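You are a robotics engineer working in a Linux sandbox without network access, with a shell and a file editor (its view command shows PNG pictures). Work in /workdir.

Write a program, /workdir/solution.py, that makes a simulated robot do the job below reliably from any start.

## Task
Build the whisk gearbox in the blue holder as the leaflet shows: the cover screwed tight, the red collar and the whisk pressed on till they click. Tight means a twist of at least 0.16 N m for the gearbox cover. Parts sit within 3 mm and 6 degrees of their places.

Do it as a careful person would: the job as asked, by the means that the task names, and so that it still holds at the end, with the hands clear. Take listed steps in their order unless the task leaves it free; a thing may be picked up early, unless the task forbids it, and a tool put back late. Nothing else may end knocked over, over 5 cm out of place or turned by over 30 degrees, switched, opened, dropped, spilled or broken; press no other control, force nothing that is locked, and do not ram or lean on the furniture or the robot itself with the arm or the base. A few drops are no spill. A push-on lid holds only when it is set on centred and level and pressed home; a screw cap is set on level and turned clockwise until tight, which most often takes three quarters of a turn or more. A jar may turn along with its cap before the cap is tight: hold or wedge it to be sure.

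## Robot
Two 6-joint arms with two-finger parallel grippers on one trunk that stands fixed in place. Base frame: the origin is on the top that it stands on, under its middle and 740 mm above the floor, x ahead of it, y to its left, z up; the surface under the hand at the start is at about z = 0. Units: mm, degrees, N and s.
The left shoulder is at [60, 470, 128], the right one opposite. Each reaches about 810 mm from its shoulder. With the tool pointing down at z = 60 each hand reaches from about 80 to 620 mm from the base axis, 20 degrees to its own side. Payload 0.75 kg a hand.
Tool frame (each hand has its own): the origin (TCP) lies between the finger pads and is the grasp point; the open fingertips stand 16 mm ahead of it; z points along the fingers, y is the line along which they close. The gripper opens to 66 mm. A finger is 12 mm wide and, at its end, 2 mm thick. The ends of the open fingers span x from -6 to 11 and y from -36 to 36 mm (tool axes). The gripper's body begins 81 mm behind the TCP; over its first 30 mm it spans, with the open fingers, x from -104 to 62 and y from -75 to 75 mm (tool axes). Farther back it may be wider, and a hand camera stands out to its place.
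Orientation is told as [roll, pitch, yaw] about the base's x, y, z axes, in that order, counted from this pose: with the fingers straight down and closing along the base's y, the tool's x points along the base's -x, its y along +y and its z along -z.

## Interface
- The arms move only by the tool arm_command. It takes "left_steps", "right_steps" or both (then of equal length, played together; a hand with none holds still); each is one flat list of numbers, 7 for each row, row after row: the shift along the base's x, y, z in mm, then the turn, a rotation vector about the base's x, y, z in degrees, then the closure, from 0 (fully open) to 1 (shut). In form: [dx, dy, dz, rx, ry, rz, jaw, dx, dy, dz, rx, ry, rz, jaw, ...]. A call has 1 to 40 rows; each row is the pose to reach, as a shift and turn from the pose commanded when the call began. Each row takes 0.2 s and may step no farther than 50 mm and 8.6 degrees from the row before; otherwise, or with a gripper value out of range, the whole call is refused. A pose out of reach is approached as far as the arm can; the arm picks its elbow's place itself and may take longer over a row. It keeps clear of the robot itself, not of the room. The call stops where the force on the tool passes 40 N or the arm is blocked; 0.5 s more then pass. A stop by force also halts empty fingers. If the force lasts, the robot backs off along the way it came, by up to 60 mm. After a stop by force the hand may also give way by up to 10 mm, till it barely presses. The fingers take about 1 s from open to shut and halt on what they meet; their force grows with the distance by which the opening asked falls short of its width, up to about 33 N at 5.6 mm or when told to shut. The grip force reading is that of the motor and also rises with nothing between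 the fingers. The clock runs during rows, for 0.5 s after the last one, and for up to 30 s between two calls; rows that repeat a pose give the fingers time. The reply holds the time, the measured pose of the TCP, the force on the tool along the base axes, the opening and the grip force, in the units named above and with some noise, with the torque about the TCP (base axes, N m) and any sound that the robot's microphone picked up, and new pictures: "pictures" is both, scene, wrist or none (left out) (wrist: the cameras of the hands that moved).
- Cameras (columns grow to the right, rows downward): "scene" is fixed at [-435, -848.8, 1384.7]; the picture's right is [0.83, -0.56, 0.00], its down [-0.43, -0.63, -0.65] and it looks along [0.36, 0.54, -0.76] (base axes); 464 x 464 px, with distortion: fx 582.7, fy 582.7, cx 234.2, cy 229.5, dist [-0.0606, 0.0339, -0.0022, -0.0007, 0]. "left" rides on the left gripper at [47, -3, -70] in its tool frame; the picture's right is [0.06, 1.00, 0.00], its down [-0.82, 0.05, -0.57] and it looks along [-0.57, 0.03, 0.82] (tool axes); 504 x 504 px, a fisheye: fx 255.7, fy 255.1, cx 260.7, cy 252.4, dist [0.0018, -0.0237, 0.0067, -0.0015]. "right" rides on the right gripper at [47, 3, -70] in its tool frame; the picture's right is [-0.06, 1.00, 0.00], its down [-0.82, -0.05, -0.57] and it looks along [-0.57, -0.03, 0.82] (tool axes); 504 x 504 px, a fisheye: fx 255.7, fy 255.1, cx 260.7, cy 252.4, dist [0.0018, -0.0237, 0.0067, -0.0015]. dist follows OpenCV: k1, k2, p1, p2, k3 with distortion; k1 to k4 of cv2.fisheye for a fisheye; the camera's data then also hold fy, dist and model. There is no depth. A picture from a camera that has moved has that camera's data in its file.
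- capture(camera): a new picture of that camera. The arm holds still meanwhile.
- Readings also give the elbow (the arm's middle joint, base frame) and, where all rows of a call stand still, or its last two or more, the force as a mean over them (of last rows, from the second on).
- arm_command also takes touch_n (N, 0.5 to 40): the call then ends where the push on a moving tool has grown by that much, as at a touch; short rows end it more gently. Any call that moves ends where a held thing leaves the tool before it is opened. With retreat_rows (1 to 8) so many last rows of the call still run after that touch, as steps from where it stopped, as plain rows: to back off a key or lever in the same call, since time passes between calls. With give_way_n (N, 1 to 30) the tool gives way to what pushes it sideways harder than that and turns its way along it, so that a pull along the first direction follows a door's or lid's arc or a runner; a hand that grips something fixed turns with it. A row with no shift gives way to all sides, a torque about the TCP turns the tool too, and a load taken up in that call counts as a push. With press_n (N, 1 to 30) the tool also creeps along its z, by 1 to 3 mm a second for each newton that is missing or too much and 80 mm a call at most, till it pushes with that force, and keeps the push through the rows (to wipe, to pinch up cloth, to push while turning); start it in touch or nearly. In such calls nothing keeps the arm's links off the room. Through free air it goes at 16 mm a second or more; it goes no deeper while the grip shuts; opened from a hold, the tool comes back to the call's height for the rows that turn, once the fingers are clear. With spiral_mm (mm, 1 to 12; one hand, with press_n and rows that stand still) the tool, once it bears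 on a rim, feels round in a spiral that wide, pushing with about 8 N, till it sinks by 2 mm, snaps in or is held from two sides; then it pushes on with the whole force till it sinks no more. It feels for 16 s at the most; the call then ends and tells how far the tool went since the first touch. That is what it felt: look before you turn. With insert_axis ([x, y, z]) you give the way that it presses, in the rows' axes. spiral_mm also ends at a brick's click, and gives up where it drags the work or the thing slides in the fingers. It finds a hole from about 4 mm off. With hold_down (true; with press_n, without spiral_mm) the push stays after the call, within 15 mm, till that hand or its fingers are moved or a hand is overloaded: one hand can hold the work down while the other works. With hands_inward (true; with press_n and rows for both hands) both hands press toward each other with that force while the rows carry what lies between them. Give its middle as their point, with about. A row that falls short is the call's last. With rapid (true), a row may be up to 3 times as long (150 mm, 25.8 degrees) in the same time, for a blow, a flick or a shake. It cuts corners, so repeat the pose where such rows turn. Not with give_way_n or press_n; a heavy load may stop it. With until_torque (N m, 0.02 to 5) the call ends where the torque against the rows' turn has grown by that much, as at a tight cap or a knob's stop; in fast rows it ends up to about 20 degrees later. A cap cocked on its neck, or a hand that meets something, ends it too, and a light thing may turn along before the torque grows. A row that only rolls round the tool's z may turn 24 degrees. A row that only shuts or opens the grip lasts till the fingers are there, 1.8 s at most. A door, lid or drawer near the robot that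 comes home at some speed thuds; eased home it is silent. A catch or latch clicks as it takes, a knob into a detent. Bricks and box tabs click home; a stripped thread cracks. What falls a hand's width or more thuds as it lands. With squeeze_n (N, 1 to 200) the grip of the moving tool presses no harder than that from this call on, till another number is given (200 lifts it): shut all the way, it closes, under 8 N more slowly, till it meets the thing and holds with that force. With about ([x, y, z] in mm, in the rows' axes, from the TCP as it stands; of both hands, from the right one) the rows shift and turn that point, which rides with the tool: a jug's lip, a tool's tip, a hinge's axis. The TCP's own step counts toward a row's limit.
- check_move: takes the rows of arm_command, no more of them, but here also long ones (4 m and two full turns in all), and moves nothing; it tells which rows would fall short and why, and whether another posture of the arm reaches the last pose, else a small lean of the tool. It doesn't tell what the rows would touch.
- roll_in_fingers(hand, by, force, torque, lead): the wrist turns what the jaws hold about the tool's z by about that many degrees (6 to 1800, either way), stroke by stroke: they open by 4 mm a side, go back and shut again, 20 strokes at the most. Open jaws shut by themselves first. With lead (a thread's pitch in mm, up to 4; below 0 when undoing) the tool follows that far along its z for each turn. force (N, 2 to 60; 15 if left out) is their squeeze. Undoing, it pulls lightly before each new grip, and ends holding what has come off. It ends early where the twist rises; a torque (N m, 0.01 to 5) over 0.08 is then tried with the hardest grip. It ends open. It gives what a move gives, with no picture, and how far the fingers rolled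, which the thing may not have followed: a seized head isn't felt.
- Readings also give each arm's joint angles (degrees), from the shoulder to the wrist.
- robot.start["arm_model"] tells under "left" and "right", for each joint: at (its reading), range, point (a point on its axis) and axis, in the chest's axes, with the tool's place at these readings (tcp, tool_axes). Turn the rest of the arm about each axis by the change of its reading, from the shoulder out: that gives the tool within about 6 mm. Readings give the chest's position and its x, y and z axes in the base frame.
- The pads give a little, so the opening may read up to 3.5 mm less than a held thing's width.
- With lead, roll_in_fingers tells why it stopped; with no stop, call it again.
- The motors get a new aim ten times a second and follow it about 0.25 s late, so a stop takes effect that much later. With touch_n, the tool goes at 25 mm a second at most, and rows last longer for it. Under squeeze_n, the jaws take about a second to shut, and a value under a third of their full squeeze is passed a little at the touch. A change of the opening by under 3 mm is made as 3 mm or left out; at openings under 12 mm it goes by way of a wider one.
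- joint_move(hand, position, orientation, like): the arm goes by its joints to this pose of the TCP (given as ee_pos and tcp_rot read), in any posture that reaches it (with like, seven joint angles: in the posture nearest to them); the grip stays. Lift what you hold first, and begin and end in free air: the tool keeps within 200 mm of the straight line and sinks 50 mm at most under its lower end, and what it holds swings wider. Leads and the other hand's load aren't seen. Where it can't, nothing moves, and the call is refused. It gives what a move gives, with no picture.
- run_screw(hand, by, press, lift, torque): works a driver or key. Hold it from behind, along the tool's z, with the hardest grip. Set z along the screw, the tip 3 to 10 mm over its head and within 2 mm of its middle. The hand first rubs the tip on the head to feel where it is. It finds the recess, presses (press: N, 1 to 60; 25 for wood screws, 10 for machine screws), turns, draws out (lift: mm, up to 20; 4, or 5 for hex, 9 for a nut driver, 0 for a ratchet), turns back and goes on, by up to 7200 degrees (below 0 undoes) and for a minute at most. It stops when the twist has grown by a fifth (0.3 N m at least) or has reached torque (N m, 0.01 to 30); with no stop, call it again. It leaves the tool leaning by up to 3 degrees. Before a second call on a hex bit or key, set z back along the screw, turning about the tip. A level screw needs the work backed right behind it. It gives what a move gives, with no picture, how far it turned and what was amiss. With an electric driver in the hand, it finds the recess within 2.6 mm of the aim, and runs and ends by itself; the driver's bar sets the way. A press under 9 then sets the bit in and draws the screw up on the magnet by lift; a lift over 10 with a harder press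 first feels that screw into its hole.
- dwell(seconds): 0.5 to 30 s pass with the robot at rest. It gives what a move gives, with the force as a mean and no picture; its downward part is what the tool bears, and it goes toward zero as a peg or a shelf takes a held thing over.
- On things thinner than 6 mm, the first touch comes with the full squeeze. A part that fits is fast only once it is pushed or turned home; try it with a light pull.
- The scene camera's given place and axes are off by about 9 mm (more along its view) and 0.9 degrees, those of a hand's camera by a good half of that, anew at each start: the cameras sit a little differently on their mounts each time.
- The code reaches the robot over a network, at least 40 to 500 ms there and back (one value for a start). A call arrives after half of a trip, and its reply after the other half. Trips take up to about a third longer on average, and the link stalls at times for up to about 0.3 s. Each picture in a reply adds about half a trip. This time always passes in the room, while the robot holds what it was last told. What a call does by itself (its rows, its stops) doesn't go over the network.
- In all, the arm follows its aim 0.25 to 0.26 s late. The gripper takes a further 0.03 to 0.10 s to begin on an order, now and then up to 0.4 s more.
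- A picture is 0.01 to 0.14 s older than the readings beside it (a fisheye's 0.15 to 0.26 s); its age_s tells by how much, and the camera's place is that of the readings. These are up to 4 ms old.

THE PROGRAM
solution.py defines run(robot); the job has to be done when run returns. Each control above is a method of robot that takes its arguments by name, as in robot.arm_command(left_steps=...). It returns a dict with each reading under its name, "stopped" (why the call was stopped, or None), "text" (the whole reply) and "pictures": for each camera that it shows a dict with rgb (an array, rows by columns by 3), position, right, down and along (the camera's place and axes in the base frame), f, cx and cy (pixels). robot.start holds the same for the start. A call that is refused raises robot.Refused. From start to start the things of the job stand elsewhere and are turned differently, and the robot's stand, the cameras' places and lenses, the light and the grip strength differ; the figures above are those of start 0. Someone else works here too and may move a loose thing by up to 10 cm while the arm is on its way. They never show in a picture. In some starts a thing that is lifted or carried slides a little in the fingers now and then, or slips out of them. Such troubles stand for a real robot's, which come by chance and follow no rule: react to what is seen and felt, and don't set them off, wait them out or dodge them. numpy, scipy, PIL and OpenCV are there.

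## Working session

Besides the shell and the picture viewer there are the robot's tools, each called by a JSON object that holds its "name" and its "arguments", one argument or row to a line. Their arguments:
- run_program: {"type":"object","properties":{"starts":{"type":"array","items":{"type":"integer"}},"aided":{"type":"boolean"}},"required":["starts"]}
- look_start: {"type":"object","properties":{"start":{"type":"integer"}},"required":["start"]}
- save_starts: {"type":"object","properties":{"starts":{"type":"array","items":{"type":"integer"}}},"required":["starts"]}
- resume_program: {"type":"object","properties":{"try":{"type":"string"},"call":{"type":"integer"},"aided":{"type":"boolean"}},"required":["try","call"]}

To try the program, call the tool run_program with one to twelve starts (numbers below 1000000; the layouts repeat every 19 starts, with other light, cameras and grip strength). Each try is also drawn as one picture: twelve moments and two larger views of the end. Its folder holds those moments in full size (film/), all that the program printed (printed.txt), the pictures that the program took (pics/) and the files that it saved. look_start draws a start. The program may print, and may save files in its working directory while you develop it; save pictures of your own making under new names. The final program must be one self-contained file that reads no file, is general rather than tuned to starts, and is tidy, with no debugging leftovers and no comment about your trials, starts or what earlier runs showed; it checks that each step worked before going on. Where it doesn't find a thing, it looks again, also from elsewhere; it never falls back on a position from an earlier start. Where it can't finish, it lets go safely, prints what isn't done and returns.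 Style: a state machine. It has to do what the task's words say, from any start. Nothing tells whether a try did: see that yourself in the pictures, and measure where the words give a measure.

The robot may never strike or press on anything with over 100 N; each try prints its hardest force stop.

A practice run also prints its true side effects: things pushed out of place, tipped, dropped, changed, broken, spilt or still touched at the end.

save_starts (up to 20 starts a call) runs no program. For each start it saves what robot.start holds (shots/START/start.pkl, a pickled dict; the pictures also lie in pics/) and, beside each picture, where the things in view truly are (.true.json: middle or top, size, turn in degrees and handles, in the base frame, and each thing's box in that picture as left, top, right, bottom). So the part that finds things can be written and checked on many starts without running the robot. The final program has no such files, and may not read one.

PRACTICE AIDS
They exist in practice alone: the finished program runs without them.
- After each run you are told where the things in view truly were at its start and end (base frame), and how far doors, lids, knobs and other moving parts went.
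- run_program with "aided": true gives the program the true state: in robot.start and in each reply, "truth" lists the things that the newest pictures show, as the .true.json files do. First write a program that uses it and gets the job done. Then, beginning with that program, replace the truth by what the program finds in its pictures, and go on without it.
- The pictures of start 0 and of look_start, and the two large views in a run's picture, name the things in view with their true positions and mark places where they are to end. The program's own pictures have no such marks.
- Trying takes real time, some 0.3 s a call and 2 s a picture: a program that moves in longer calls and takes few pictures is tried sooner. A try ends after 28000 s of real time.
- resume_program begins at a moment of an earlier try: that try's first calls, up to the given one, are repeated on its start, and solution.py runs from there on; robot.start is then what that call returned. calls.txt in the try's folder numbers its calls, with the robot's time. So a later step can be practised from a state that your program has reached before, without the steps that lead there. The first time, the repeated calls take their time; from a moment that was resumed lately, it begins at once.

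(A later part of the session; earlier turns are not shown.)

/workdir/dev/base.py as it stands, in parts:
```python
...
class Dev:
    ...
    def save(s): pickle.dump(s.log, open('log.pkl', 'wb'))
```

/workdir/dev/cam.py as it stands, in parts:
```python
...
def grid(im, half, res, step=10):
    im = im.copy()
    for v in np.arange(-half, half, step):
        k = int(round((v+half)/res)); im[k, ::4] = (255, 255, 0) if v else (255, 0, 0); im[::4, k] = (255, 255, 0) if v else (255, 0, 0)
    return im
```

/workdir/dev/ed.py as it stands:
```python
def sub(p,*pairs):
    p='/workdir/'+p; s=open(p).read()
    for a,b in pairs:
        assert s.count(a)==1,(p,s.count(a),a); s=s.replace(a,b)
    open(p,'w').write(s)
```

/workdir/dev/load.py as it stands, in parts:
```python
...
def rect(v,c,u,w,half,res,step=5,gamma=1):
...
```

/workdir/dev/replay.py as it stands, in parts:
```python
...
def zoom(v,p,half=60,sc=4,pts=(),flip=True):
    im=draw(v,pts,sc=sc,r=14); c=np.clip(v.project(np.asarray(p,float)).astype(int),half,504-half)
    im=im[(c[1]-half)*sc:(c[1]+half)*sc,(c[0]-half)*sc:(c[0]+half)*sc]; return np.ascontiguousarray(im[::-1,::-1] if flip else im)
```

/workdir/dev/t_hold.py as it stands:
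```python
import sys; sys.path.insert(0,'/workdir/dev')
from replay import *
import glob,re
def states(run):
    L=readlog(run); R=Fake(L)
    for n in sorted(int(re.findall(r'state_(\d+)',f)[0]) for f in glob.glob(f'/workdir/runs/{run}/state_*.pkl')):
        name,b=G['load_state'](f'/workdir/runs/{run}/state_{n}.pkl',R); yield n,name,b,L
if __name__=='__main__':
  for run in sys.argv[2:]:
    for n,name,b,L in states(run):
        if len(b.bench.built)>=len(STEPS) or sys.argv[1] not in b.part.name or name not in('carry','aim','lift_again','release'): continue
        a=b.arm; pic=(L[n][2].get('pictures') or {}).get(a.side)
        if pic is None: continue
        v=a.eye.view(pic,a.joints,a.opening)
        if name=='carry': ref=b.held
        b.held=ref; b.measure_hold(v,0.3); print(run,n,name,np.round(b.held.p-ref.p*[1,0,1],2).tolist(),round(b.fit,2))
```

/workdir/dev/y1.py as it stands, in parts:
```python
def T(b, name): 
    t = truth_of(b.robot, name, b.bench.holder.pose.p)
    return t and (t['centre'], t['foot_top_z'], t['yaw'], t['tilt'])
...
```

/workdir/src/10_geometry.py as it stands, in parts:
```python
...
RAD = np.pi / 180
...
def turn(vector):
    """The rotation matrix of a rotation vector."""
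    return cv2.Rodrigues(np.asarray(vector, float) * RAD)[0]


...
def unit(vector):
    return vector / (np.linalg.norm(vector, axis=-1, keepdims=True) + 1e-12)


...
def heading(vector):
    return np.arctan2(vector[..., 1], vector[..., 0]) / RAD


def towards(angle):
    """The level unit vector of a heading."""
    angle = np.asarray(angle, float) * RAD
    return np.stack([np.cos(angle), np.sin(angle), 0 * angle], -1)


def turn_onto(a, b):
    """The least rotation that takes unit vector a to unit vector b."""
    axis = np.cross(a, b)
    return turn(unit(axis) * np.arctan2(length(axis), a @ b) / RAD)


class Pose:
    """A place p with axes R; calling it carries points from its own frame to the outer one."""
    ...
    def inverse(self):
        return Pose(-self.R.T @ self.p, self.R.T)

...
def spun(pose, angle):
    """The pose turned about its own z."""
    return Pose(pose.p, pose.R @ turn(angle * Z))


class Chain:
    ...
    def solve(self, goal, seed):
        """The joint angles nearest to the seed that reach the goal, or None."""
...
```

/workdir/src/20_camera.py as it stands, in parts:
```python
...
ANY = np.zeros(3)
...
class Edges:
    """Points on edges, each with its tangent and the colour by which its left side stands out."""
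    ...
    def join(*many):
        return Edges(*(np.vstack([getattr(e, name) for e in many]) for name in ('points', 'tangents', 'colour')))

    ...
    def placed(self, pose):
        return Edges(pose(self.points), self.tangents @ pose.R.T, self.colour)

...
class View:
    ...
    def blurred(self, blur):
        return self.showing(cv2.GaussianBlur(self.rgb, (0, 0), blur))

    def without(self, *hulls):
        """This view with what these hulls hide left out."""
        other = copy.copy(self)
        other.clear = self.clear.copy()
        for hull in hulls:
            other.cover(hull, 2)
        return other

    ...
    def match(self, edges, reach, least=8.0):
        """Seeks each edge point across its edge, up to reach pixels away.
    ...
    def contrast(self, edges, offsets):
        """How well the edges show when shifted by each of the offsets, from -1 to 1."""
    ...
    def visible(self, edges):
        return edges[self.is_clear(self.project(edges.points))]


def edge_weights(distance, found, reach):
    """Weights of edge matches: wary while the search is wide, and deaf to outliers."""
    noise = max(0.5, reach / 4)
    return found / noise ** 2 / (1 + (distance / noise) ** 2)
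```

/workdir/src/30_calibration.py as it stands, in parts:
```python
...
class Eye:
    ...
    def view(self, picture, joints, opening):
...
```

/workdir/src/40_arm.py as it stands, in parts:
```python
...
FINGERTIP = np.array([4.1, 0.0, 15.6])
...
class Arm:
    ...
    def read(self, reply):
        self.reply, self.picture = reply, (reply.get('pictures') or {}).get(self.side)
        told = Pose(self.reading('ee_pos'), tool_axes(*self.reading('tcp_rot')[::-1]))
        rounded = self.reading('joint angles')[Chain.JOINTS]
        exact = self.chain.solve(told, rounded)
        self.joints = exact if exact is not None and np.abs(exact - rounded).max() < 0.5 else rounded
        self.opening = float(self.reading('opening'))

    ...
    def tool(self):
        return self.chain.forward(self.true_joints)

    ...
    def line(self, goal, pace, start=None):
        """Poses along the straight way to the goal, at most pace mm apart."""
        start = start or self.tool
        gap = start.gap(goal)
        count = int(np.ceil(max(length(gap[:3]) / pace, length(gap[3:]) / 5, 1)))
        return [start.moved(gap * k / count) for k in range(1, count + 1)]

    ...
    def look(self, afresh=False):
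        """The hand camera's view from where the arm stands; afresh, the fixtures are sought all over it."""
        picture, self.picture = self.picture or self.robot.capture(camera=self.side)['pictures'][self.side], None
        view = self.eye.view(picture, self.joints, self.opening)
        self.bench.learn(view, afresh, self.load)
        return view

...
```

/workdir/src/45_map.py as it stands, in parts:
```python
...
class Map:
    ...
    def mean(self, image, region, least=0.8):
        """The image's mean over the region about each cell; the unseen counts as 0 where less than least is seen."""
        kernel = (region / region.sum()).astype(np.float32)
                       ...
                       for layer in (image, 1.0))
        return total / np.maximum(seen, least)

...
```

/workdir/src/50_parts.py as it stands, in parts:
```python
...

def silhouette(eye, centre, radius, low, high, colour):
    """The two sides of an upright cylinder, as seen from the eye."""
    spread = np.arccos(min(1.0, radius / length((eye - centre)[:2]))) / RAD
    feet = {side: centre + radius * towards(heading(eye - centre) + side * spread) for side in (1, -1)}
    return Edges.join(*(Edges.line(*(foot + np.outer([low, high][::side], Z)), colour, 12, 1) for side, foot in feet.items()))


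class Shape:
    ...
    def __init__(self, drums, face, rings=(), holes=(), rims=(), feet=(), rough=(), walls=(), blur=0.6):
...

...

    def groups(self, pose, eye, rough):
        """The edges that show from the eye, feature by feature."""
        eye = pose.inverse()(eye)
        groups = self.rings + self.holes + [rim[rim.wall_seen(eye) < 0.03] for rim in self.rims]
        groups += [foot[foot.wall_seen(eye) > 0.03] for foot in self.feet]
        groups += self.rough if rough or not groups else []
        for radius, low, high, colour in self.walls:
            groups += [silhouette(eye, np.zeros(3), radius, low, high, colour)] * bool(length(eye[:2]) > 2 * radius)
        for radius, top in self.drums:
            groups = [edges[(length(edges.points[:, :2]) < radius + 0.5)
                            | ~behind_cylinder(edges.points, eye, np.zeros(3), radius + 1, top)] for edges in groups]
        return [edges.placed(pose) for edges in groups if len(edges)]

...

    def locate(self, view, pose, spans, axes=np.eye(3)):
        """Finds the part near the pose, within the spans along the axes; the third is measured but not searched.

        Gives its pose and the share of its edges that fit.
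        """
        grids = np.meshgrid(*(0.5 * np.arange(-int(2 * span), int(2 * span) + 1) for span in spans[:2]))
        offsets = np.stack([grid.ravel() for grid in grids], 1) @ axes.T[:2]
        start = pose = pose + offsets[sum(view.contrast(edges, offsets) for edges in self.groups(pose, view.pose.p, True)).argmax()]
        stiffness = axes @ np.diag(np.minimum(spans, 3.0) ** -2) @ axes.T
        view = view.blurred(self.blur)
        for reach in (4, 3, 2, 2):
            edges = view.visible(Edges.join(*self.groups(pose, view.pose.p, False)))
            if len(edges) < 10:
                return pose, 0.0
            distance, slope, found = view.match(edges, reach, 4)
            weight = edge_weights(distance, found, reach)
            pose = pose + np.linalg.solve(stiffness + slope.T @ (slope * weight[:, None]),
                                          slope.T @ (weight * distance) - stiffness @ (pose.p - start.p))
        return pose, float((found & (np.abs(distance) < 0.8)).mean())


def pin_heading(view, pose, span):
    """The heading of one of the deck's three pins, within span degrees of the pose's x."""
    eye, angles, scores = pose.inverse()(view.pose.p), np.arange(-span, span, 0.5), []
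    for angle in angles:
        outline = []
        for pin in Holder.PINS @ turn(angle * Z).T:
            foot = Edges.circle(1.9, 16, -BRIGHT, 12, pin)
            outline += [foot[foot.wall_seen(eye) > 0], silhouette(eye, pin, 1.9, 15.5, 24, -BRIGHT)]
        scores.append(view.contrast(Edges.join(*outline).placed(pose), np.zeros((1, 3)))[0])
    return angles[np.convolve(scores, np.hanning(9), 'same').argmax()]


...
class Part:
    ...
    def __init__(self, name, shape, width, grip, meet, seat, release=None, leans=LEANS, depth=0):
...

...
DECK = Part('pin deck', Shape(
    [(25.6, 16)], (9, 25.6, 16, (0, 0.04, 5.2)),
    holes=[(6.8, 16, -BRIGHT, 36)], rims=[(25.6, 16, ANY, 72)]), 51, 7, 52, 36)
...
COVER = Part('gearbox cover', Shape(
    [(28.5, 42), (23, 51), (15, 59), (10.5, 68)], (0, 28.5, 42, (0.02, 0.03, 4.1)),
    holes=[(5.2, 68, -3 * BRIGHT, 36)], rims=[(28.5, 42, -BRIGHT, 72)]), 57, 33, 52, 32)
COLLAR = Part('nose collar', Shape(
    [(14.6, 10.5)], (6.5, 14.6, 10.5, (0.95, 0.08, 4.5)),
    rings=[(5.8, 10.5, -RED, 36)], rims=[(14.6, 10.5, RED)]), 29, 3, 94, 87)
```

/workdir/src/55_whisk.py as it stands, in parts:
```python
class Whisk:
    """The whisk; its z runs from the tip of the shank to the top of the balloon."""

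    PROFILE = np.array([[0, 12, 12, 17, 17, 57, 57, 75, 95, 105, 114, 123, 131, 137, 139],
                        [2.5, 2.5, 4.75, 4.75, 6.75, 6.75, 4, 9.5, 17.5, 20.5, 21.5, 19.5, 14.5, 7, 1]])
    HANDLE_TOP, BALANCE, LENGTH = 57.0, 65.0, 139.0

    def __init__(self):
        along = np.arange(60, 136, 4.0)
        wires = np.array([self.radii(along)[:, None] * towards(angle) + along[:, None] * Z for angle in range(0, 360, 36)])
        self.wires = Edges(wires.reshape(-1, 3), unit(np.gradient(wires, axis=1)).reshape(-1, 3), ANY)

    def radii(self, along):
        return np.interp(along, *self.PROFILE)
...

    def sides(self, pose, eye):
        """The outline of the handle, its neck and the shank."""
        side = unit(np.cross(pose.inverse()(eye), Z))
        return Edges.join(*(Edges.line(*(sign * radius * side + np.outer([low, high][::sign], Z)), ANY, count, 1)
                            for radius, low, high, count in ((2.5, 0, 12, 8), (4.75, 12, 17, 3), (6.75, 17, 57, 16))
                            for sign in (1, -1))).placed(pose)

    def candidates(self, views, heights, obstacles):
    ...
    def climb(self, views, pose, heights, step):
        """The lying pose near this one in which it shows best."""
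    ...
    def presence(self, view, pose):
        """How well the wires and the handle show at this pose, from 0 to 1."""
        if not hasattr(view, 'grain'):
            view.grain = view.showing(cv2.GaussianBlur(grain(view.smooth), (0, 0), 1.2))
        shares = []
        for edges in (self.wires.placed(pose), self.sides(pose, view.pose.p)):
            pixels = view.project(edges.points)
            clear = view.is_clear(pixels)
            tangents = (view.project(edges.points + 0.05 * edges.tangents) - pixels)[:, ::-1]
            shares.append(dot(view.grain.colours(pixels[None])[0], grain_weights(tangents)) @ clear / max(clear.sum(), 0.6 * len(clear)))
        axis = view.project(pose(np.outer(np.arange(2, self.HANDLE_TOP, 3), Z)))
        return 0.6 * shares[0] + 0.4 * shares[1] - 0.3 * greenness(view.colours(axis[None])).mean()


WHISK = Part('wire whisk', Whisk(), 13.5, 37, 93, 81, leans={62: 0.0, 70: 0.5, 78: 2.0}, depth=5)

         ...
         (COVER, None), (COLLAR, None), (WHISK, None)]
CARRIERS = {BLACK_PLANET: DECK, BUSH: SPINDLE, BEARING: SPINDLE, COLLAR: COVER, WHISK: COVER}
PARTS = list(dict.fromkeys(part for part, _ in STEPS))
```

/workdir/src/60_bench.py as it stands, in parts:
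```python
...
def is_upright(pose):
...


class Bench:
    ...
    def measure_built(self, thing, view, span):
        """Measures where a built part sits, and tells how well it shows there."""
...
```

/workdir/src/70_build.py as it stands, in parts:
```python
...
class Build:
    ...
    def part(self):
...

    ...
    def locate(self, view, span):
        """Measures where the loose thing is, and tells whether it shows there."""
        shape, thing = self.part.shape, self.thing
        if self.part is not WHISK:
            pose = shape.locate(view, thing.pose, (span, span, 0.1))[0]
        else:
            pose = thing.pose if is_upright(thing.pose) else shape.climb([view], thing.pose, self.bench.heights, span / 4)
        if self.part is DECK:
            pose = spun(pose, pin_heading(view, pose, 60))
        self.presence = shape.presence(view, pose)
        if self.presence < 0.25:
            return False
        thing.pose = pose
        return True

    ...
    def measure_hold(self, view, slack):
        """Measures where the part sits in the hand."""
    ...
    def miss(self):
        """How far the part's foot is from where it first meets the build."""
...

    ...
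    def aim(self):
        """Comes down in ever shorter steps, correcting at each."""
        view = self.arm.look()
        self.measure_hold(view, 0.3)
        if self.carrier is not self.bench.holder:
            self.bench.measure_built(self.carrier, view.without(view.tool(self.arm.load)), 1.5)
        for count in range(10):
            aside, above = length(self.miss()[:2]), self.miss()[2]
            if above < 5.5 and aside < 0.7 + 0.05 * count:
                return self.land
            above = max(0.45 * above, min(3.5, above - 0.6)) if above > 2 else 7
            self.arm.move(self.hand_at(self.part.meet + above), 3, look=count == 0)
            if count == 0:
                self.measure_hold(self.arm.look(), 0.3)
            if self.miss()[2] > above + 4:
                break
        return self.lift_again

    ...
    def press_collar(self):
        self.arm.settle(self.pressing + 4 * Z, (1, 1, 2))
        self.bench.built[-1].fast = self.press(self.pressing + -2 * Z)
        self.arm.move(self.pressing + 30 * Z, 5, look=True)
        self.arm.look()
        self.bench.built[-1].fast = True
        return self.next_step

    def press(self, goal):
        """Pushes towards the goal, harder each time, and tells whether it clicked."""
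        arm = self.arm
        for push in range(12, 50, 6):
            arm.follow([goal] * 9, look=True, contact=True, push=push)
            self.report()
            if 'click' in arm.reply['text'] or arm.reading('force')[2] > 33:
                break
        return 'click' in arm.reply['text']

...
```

```bash
cd /workdir; cut -c1-400 runs/027_start0/out.txt
```

```text
    3 tip [ 0.9 -0.2 61.9] lean 0.9 turned 1085 op 57.1 F [0.9 3.5 0.8] M [-0.21, 0.01, 0.0] stopped in row 34 (right hand): the torque grew by the amount asked; the commanded pose is now the measured one ([250.0, 10.0, 60.0], [26.0, 94.0], -52.0, 0)
   5 t 666.0 screw     
    8 tip [-3.4  1.3 60.6] lean 0.2 turned 1095 op 56.4 F [1.7 4.7 2.3] M [-0.25, -0.04, -0.01] stopped in row 3 (right hand): the torque grew by the amount asked; the commanded pose is now the measured one ([250.0, 10.0, 60.0], [26.0, 95.0], -52.0, 1)
  11 t 675.8 screw     
  15 t 687.8 approach   nose collar  l op 46.9 F[ 0.9 -0.7  3.7] at[373.3 180.2   4. ] lean0 presence0.92 TRUE[363.0, 189.0, 9.0] z[4.0, 15.0] tilt0 yaw-83.0 
  18 t 693.1 grasp      nose collar  l op 29.0 F[-0.4  0.9  5.4] at[373.3 180.3   4.1] lean0 held[ 2.6  0.1 18.5] fit0.87 presence0.91 TRUE[364.0, 189.0, 9.0] z[4.0, 15.0] tilt0 yaw-83.0 
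  20 t 698.2 carry      nose collar  l op 29.0 F[ 0.4 -2.4  3.4] miss[ 0.2 -1.  15.5] held[ 2.6  0.1 18.5] tilt0.1  TRUE[250.0, 9.0, 115.0] z[110.0, 120.0] tilt0 yaw-129.0 
  22 t 701.4 aim        nose collar  l op 29.0 F[-1.   2.5  1. ] miss[0.2 0.7 1.5] held[ 3.   0.1 18.1] tilt0.0 fit1.00 TRUE[250.0, 11.0, 100.0] z[95.0, 106.0] tilt0 yaw-129.0 
  23 t 703.6 land       nose collar  l op 29.0 F[ 2.2 -5.3 11.8] miss[ 0.8 -0.5 -6.7] held[ 3.   0.1 18.1] tilt0.3  TRUE[250.0, 9.0, 92.0] z[87.0, 98.0] tilt0 yaw-129.0 
  26 t 708.5 release    nose collar  l op 38.0 F[ 1.6 -1.9 -4.6] local[ 0.8 -0.2 87.1] presence0.91 TRUE[250.0, 10.0, 93.0] z[87.0, 98.0] tilt0 yaw-129.0 
  28 t 711.4 reach_collar nose collar  l op 17.2 F[ 1.9 -1.5  3.3]  TRUE[250.0, 10.0, 93.0] z[87.0, 98.0] tilt0 yaw-129.0 
    34 tip [ 0.1 -0.6 98.1] lean 0.7 turned 1095 op 17.2 F [ 2.7 -7.3  5.3] M [-0.02, -0.01, 0.02]  ([250.0, 10.0, 93.0], [87.0, 98.0], -130.0, 0)
    35 tip [ 0.8 -0.7 97.7] lean 0.2 turned 1095 op 17.2 F [-0.9  0.1 17.8] M [0.16, 0.12, 0.04]  ([250.0, 10.0, 92.0], [87.0, 98.0], -130.0, 0)
    36 tip [ 0.5 -0.4 96.9] lean 0.3 turned 1095 op 17.2 F [ 1.9 -3.  26.6] M [0.03, 0.2, 0.0] heard: snap ([250.0, 10.0, 91.0], [86.0, 97.0], -130.0, 0)
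    37 tip [ 0.7 -0.4 97. ] lean 0.1 turned 1095 op 17.2 F [-1.4  2.7 24.7] M [-0.09, 0.13, -0.03]  ([250.0, 10.0, 91.0], [86.0, 97.0], -130.0, 0)
    38 tip [ 0.7 -0.3 96.9] lean 0.4 turned 1095 op 17.2 F [ 1.6 -3.  35.7] M [0.08, 0.27, 0.04]  ([250.0, 10.0, 91.0], [86.0, 96.0], -130.0, 0)
  39 t 733.4 press_collar nose collar  l op 17.2 F[-0.9 -0.7 -4.7]  TRUE[250.0, 10.0, 91.0] z[86.0, 97.0] tilt0 yaw-130.0 
  43 t 742.5 approach   wire whisk   r op 31.4 F[-5.7 -6.6 -0.3] at[342.2 -59.4  27. ] lean15 presence0.49 TRUE[388.0, -29.0, 23.0] z[-8.0, 55.0] tilt94 yaw-51.0 
  47 t 749.5 grasp      wire whisk   r op 12.5 F[-10.1 -12.7   0.3] at[339.4 -60.5  27.4] lean15 held[40.  -0.1 17.4] presence0.44 TRUE[388.0, -31.0, 24.0] z[-8.0, 55.0] tilt94 yaw-53.0 
  49 t 757.4 carry      wire whisk   r op 12.5 F[0.  0.7 4.1] miss[-0.8 -1.2 15.7] held[40.  -0.1 17.4] tilt0.5  TRUE[247.0, 11.0, 170.0] z[99.0, 240.0] tilt2 yaw-89.0 
  51 t 760.5 aim        wire whisk   r op 12.5 F[-0.3 -1.5  7.1] miss[1.  1.  8.4] held[40.  -0.1 17.4] tilt0.4  TRUE[249.0, 11.0, 162.0] z[92.0, 232.0] tilt1 yaw-90.0 
  52 t 761.9 lift_again wire whisk   r op 12.5 F[ 0.6  0.9 -6.6] miss[ 0.9 -0.9 15.8] held[40.  -0.1 17.4] tilt0.2  TRUE[249.0, 9.0, 169.0] z[99.0, 240.0] tilt2 yaw-90.0 
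  54 t 765.1 aim        wire whisk   r op 12.5 F[-0.5 -2.9  7.8] miss[0.7 1.2 8.5] held[40.  -0.1 17.4] tilt0.8  TRUE[249.0, 11.0, 162.0] z[92.0, 233.0] tilt2 yaw-90.0 
  55 t 766.5 lift_again wire whisk   r op 12.5 F[ 0.1  1.3 -7.4] miss[-0.2 -0.6 13.3] held[40.  -0.1 17.4] tilt0.3  TRUE[248.0, 10.0, 167.0] z[96.0, 238.0] tilt3 yaw-89.0 
  57 t 769.7 aim        wire whisk   r op 12.5 F[ 0.2  1.  10.3] miss[0.9 2.1 8.5] held[40.  -0.1 17.4] tilt0.8  TRUE[249.0, 11.0, 162.0] z[91.0, 233.0] tilt3 yaw-90.0 
  58 t 771.1 lift_again wire whisk   r op 12.5 F[ 1.3  3.  -7.5] miss[-0.1 -0.6 12.3] held[40.  -0.1 17.4] tilt0.3  TRUE[248.0, 9.0, 166.0] z[95.0, 237.0] tilt4 yaw-90.0 
  59 t 772.9 aim        wire whisk   r op 12.5 F[-0.3  0.2 11.2] miss[ 0.6  2.6 11.9] held[40.  -0.1 17.4] tilt1.0  TRUE[248.0, 12.0, 166.0] z[94.0, 238.0] tilt6 yaw-90.0 
  60 t 774.2 lift_again wire whisk   r op 12.5 F[ 2.3  5.5 -2. ] miss[-1.5 -1.7 12.3] held[40.  -0.1 17.4] tilt0.7  TRUE[246.0, 9.0, 166.0] z[94.0, 238.0] tilt7 yaw-89.0 
  61 t 776.0 aim        wire whisk   r op 12.5 F[-1.4 -0.6 11.6] miss[-0.6  2.3 10.9] held[40.  -0.1 17.4] tilt1.2  TRUE[247.0, 14.0, 165.0] z[92.0, 238.0] tilt11 yaw-90.0 
  62 t 777.4 lift_again wire whisk   r op 12.5 F[ 0.3  1.8 -6.1] miss[-1.7 -0.8 10.7] held[40.  -0.1 17.4] tilt0.7  TRUE[247.0, 12.0, 165.0] z[91.0, 238.0] tilt13 yaw-90.0 
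  63 t 779.2 aim        wire whisk   r op 12.5 F[ 0.3  0.8 11.8] miss[0.1 2.8 9.3] held[40.  -0.1 17.4] tilt1.0  TRUE[249.0, 16.0, 163.0] z[89.0, 238.0] tilt17 yaw-90.0 
63 TROUBLE in lift_again the part does not go on
```

```bash
cd /workdir
cat > /tmp/a.py <<'E'
import sys; sys.path.insert(0,'/workdir/dev')
from replay import *
from t_hold import states
ims=[]
for n,name,b,L in states('027_start0'):
    if n not in (43,47,49,52,62): continue
    for m in ([n,44] if n==43 else [n]):
        a=b.arm; a.read(L[m][2]); v=a.eye.view(L[m][2]['pictures']['right'],a.joints,a.opening)
        pose=b.thing.pose if n==43 else a.tool@b.held
        im=zoom(v,pose([0,0,30]),half=95,sc=3,pts=WHISK.shape.sides(pose,v.pose.p).points); cv2.putText(im,f'{m}',(5,15),0,0.5,(255,255,0),1); ims.append(im)
from PIL import Image; Image.fromarray(np.vstack([np.hstack(ims[:3]),np.hstack(ims[3:])])).save('v/a.png')
E
python /tmp/a.py
```

```text
(no output)
```

View /workdir/v/a.png

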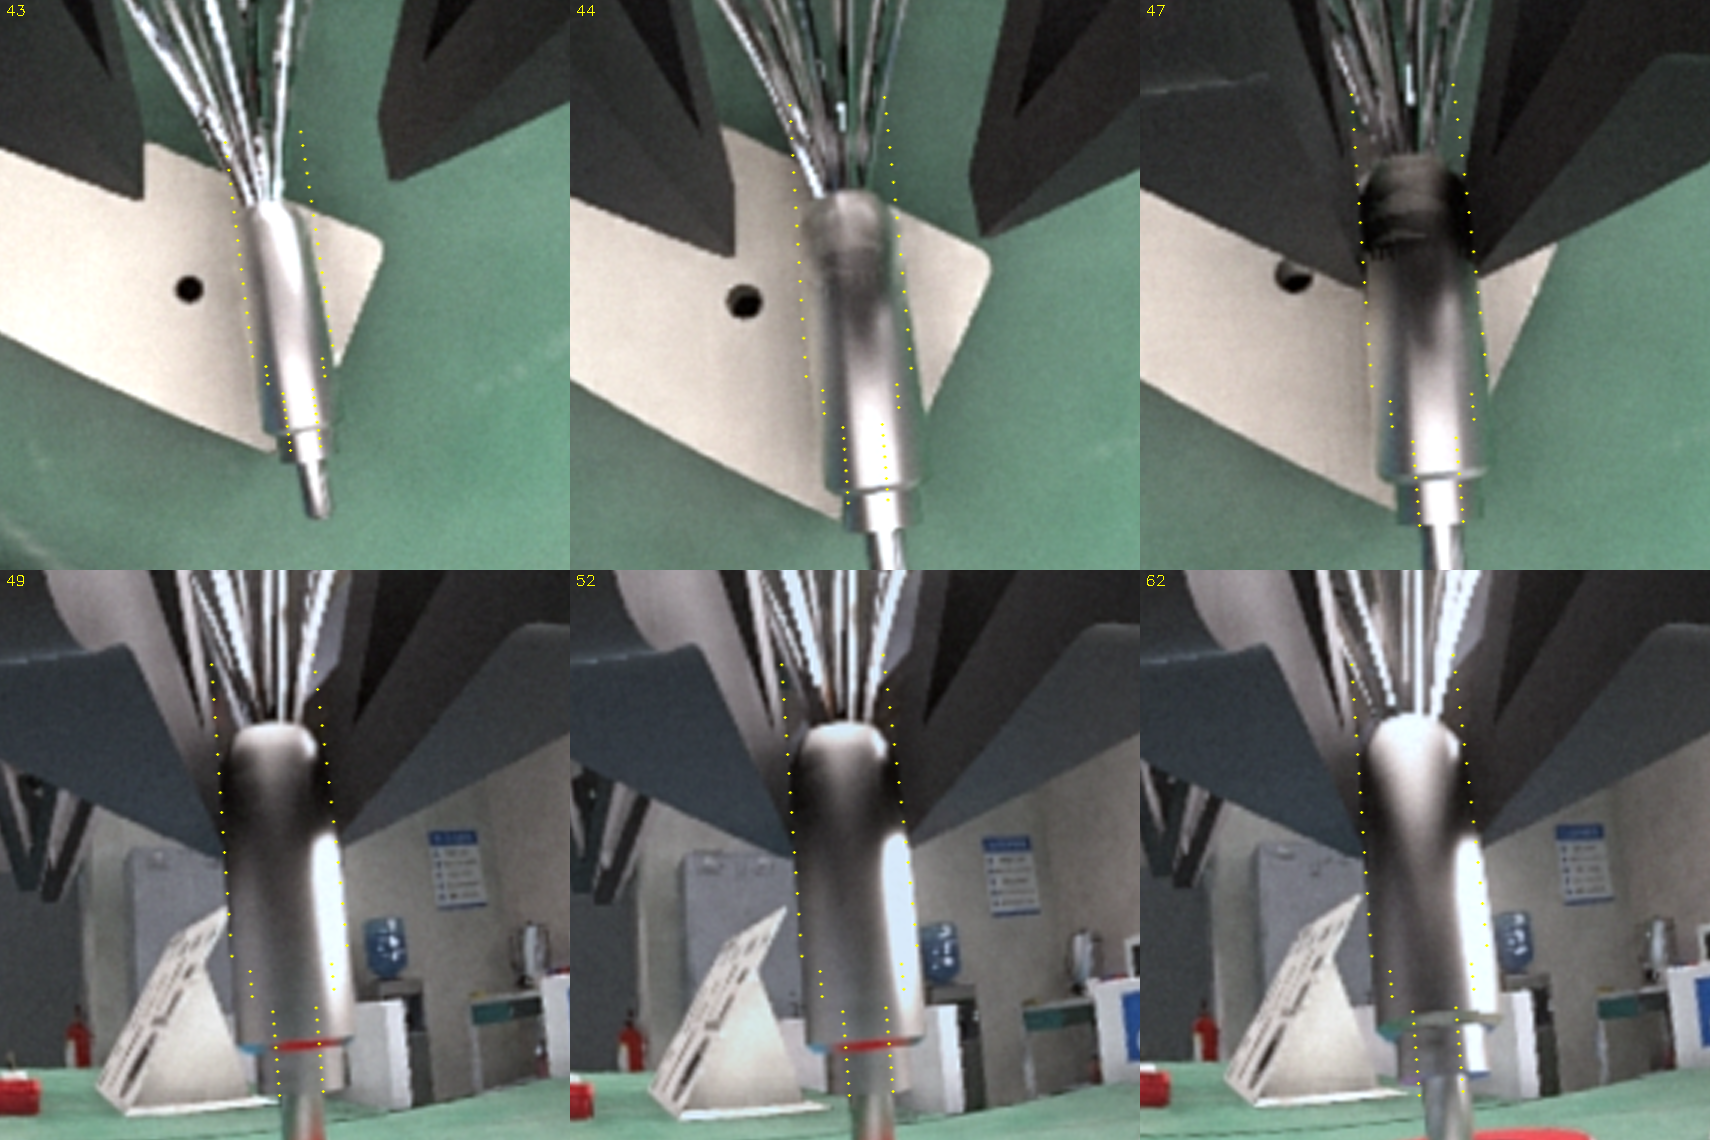

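```bash
cd /workdir; cat > /tmp/a.py <<'E'
import sys; sys.path.insert(0,'/workdir/dev')
from replay import *
from t_hold import states
ims=[]
for n,name,b,L in states('027_start0'):
    if n not in (43,47,49,52,62): continue
    for m in ([n,44] if n==43 else [n]):
        a=b.arm; a.read(L[m][2]); v=a.eye.view(L[m][2]['pictures']['right'],a.joints,a.opening)
        pose=b.thing.pose if n==43 else a.tool@b.held
        if n==43: pose=pose+(-12)*pose.R[:,2]
        else: pose=pose+(-9.5)*pose.R[:,2]
        ax=pose.R[:,2]; side=unit(np.cross(ax,v.pose.p-pose.p))
        im=rect(v,pose([0,0,30]),side,ax,38,0.07,step=5,gamma=.8); h=im.shape[1]//2; im=np.ascontiguousarray(im[:,h-150:h+150])
        cv2.putText(im,f'{m}',(5,15),0,0.5,(255,255,0),1); ims.append(im); print(m,pose.inverse()(v.pose.p))
from PIL import Image; Image.fromarray(np.hstack(ims)).save('v/a.png')
E
python /tmp/a.py
```

```text
43 [-130.7   13.5   31.4]
44 [-99.7   7.8  24.8]
47 [-90.3   8.7  20. ]
49 [-90.3   8.7  20. ]
52 [-90.3   8.6  20. ]
62 [-90.3   8.6  20. ]
```

View /workdir/v/a.png

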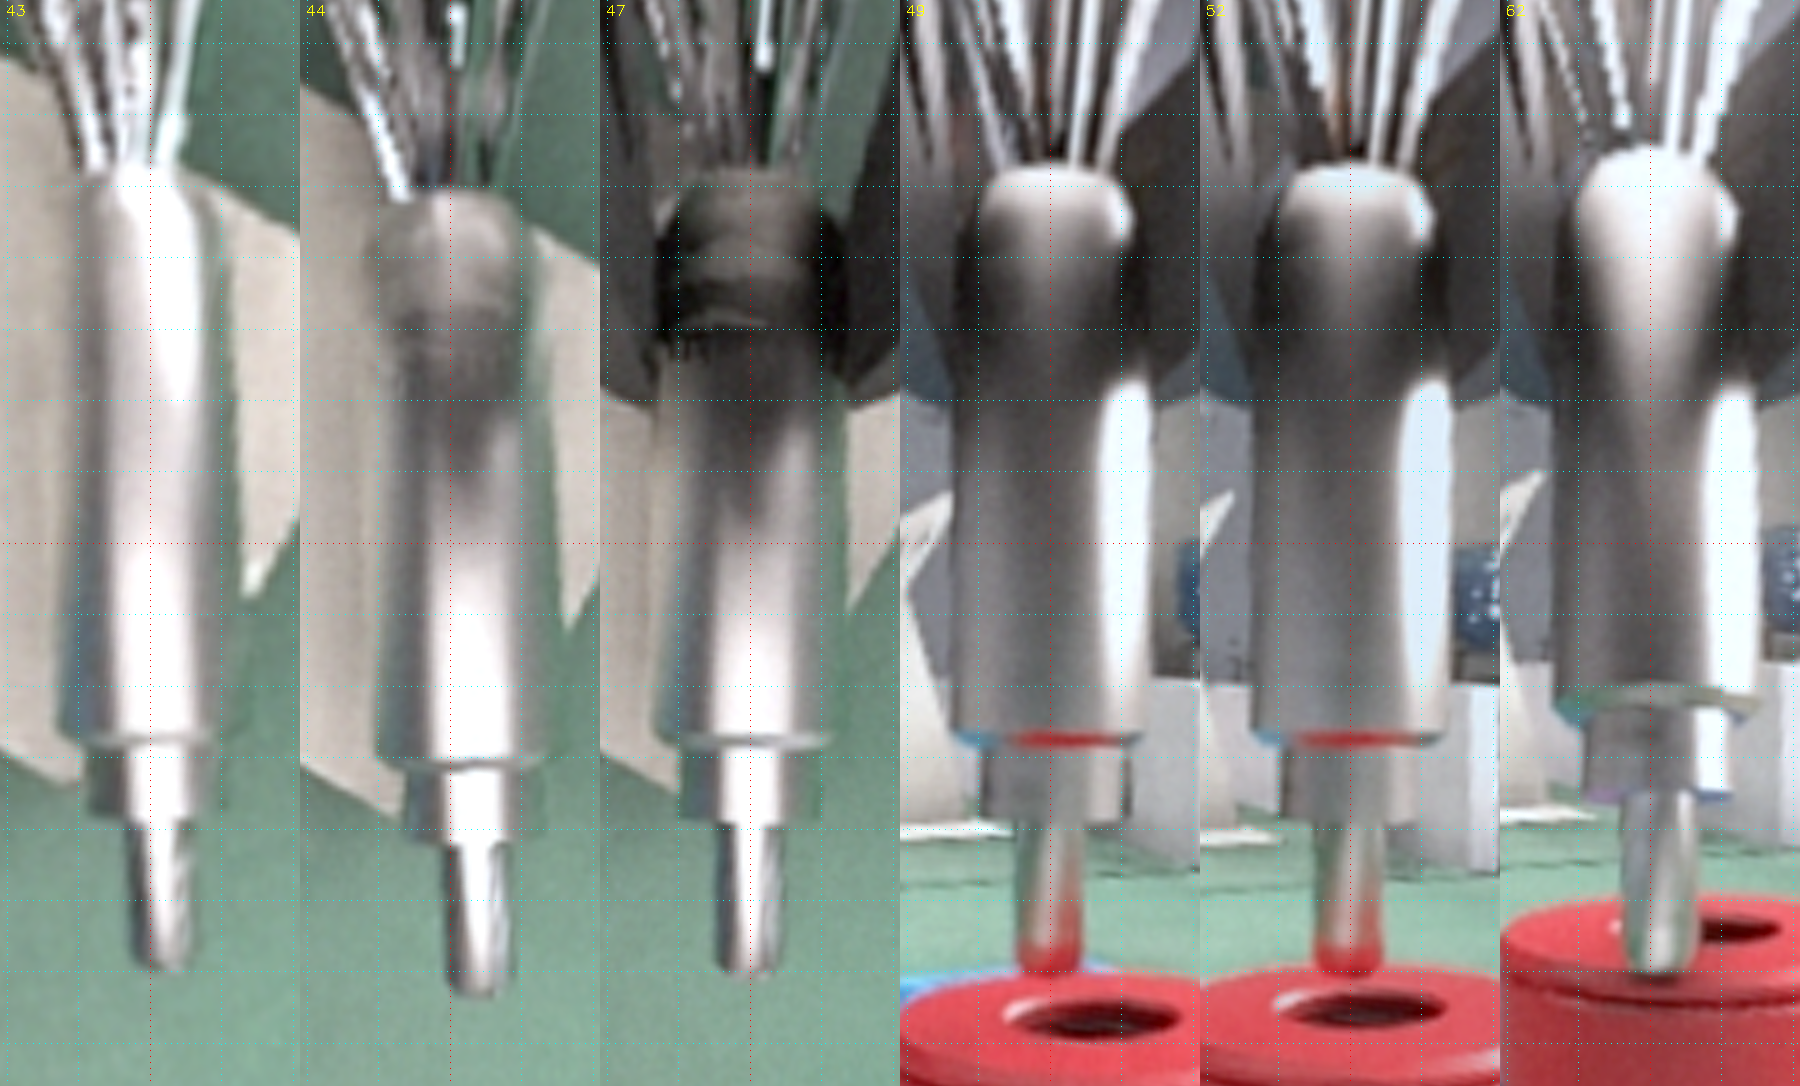

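```bash
cd /workdir; python - <<'E'
import sys; sys.path.insert(0,'dev')
from ed import sub
s=open('src/50_parts.py').read()
a=s.index("    def locate(self, view, pose"); b=s.index("def pin_heading")
s=s[:a]+'''    def locate(self, view, pose, spans, frame=None):
        """Finds the part near the pose; gives its pose and the share of its edges that fit.

        spans: how far it may be shifted along the frame's axes and, if there are six, turned about them.
        It is searched for along the first two, and then measured along all.
        """
        frame = frame or Pose(pose.p)
        grids = np.meshgrid(*(0.5 * np.arange(-int(2 * span), int(2 * span) + 1) for span in spans[:2]))
        offsets = np.stack([grid.ravel() for grid in grids], 1) @ frame.R.T[:2]
        offset = offsets[sum(view.contrast(edges, offsets) for edges in self.groups(pose, view.pose.p, True)).argmax()]
        pose, frame, view = pose + offset, frame + offset, view.blurred(self.blur)
        local, stiffness, change = frame.inverse() @ pose, np.diag(np.minimum(spans, 3.0) ** -2), np.zeros(6)
        for reach in (4, 3, 2, 2):
            edges = view.visible(Edges.join(*self.groups(pose, view.pose.p, False)))
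            if len(edges) < 10:
                return pose, 0.0
            distance, slope, found = view.match(edges, reach, 4)
            slope = np.c_[slope @ frame.R, np.cross(edges.points - frame.p, slope) @ frame.R * RAD][:, :len(spans)]
            weight = edge_weights(distance, found, reach)
            change[:len(spans)] += np.linalg.solve(stiffness + slope.T @ (slope * weight[:, None]),
                                                   slope.T @ (weight * distance) - stiffness @ change[:len(spans)])
            pose = frame @ Pose(change[:3], turn(change[3:])) @ local
        return pose, float((found & (np.abs(distance) < 0.8)).mean())


'''+s[b:]
open('src/50_parts.py','w').write(s)
sub('src/55_whisk.py',
('''class Whisk:
    """The whisk; its z runs from the tip of the shank to the top of the balloon."""

    PROFILE = np.array([[0, 12, 12, 17, 17, 57, 57, 75,''','''class Whisk(Shape):
    """The whisk; its z runs from the tip of the shank to the top of the balloon."""

    SIDES = ((2.4, 1, 11, 8), (5.0, 11, 16, 4), (6.85, 17, 48, 14))
    STEPS = ((1.9, 0, 5), (5.0, 11, 9), (6.4, 16, 11), (4.2, 55, 7))
    PROFILE = np.array([[0, 11, 11, 16, 16, 55, 55, 75,'''),
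("[2.5, 2.5, 4.75, 4.75, 6.75, 6.75, 4,","[2.4, 2.4, 5.0, 5.0, 6.85, 6.85, 4,"),
("HANDLE_TOP, BALANCE, LENGTH = 57.0,","HANDLE_TOP, BALANCE, LENGTH = 55.0,"),
("        along = np.arange(60, 136, 4.0)\n","        super().__init__([(6.85, self.HANDLE_TOP), (21.5, self.LENGTH)], None)\n        along = np.arange(60, 136, 4.0)\n"),
('''    def sides(self, pose, eye):
        """The outline of the handle, its neck and the shank."""
        side = unit(np.cross(pose.inverse()(eye), Z))
        return Edges.join(*(Edges.line(*(sign * radius * side + np.outer([low, high][::sign], Z)), ANY, count, 1)
                            for radius, low, high, count in ((2.5, 0, 12, 8), (4.75, 12, 17, 3), (6.75, 17, 57, 16))
                            for sign in (1, -1))).placed(pose)
''','''    def groups(self, pose, eye, rough):
        """The sides of the shank, the neck and the handle, and the steps at their ends."""
        eye = pose.inverse()(eye)
        groups = [silhouette(eye, np.zeros(3), radius, low, high, ANY, count) for radius, low, high, count in self.SIDES]
        for radius, z, count in self.STEPS:
            angles = heading(eye) + np.linspace(-55, 55, count)
            groups.append(Edges(radius * towards(angles) + z * Z, towards(angles + 90), ANY))
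        return [edges.placed(pose) for edges in groups]
'''),
("self.sides(pose, view.pose.p)):","Edges.join(*self.groups(pose, view.pose.p, True)[:3])):"),
("13.5, 37, 93, 81, leans={62: 0.0, 70: 0.5, 78: 2.0}, depth=5)","13.5, 28, 93, 82, leans={54: 0.5, 62: 0.0, 70: 0.5, 78: 2.0}, depth=4.5)"),
("WHISK: COVER}","WHISK: COLLAR}"))
sub('src/50_parts.py',
("def silhouette(eye, centre, radius, low, high, colour):","def silhouette(eye, centre, radius, low, high, colour, count=12):"),
("colour, 12, 1) for side","colour, count, 1) for side"))
sub('src/70_build.py',
("""        else:
            pose = thing.pose if is_upright(thing.pose) else shape.climb([view], thing.pose, self.bench.heights, span / 4)
""","""        elif is_upright(thing.pose):
            pose = shape.locate(view, thing.pose, (span / 2, span / 2, 0.5))[0]
        else:
            pose = shape.climb([view], thing.pose, self.bench.heights, span / 4)
            frame = Pose(pose(self.part.grip * Z), np.roll(pose.R, 1, 1)[:, [0, 2, 1]] * [1, 1, -1])
            pose, self.fit = shape.locate(view, pose, (18, 2, 1, 0.01, 1, 2), frame)
"""),
("""        if self.part is not WHISK:
            axes = arm.tool.R @ turn_onto(Z, self.held.R[:, 2])
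            pose, self.fit = shape.locate(view, arm.tool @ (self.held + -self.held.p[1] * Y), (4, 0.2, slack), axes)
            if self.part is DECK:
                pose = spun(pose, pin_heading(view, pose, 15))
            self.held = arm.tool.inverse() @ pose
""","""        axis = unit(self.held.R[:, 2] * [1, 0, 1])
        held = Pose(self.held.p * [1, 0, 1], turn_onto(self.held.R[:, 2], axis) @ self.held.R)
        if self.part is WHISK:
            axes, spans = np.array([axis, Y, np.cross(axis, Y)]).T, (8, 0.2, 1, 0.01, 10 * slack, 1)
        else:
            axes, spans = np.array([np.cross(Y, axis), Y, axis]).T, (4, 0.2, slack)
        pose, self.fit = shape.locate(view, arm.tool @ held, spans, arm.tool @ Pose(FINGERTIP - self.part.depth * Z, axes))
        if self.part is DECK:
            pose = spun(pose, pin_heading(view, pose, 15))
        self.held = arm.tool.inverse() @ pose
"""),
("'click' in arm.reply['text'] or","'snap' in arm.reply['text'] or"),("return 'click' in arm.reply['text']","return 'snap' in arm.reply['text']"),
("        self.bench.built[-1].fast = True\n        return self.next_step\n\n    def press(","        self.bench.built[-1].fast = True\n        self.bench.built[-1].local.p[2] = COLLAR.seat - 1\n        return self.next_step\n\n    def press("),
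("self.bench.measure_built(self.carrier, view.without(view.tool(self.arm.load)), 1.5)","self.bench.measure_built(self.carrier, view.without(view.tool(self.arm.load)), 4 if self.part is WHISK else 1.5)"),
)
E
cat > /tmp/a.py <<'E'
import sys; sys.path.insert(0,'/workdir/dev')
from replay import *
from t_hold import states
ims=[]
for n,name,b,L in states('027_start0'):
    if n not in (43,47,49,52,55,62): continue
    for m in ([n,44] if n==43 else [n]):
        a=b.arm; a.read(L[m][2]); a.picture=L[m][2]['pictures']['right']; v=a.look()
        if n==43: b.locate(v,12 if m==43 else 4); pose=b.thing.pose; print(m,pose.p,pose.R[:,2]*100,b.fit,b.presence,v.matched.values())
        else:
            if n>47: b.held=H
            else: b.held=b.held+-6*b.held.R[:,2]
            b.measure_hold(v,.1 if n==47 else .3); H=b.held; pose=a.tool@b.held; print(m,np.round(H.p,2).tolist(),np.round(np.degrees(np.arcsin(H.R[1:,2])),1),b.fit,v.matched.values())
        pts=Edges.join(*WHISK.shape.groups(pose,v.pose.p,False)).points
        if n>47:
            c=b.carrier; c.local.p[2]=86; p0=c.pose.p; pr=b.bench.measure_built(c,v.without(v.tool(a.load)),4); print('   collar',c.pose.p-p0,pr,'miss',b.miss())
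            pts=np.vstack([pts,Edges.join(*COLLAR.shape.groups(c.pose,v.pose.p,False)).points])
        im=zoom(v,pose([0,0,22]),half=115,sc=3,pts=pts); cv2.putText(im,f'{m}',(5,15),0,0.5,(255,255,0),1); ims.append(im[:,120:-120])
from PIL import Image; Image.fromarray(np.vstack([np.hstack(ims[:4]),np.hstack(ims[3:])])).save('v/a.png')
E
python /tmp/a.py
```

```text
43 [331.7 -64.   27. ] [93.4 35.3 -5. ] 0.5357142857142857 0.4958203089598869 dict_values([(np.float64(1.0), 48), (np.float64(0.8478260869565217), 46)])
44 [331.5 -64.1  27.1] [94.  33.7 -4.7] 0.5476190476190477 0.4464024865493414 dict_values([(np.float64(1.0), 20), (np.float64(0.8048780487804879), 41)])
47 [49.15, -0.08, 20.45] [  0.1 -13.1] 0.7297297297297297 dict_values([(np.float64(1.0), 19)])
49 [49.35, 0.01, 19.61] [  0.1 -12.3] 0.9054054054054054 dict_values([(np.float64(1.0), 25), (np.float64(0.7241379310344828), 29)])
   collar [-0.6 -1.4 -0.1] 0.9037549063557617 miss [-2.7  1.5  6.4]
52 [49.54, 0.15, 18.81] [ -0.1 -11.5] 0.8648648648648649 dict_values([(np.float64(1.0), 26), (np.float64(0.7241379310344828), 29)])
   collar [-0.9 -1.5 -0.1] 0.9438020878675434 miss [-1.1 -0.9  5.9]
55 [49.9, 0.39, 16.73] [-0.4 -9.1] 0.8783783783783784 dict_values([(np.float64(1.0), 27), (np.float64(0.7586206896551724), 29)])
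   collar [-0.6 -1.6 -0.1] 0.7936275971088368 miss [-3.7 -3.1  3.5]
62 [49.08, -0.01, 12.1] [ 0.1 -3.1] 0.7083333333333334 dict_values([(np.float64(1.0), 27), (np.float64(0.7037037037037037), 27)])
   collar [-1.1 -1.6 -0.1] 0.7997257079865906 miss [-6.9 -9.2  3.1]
```

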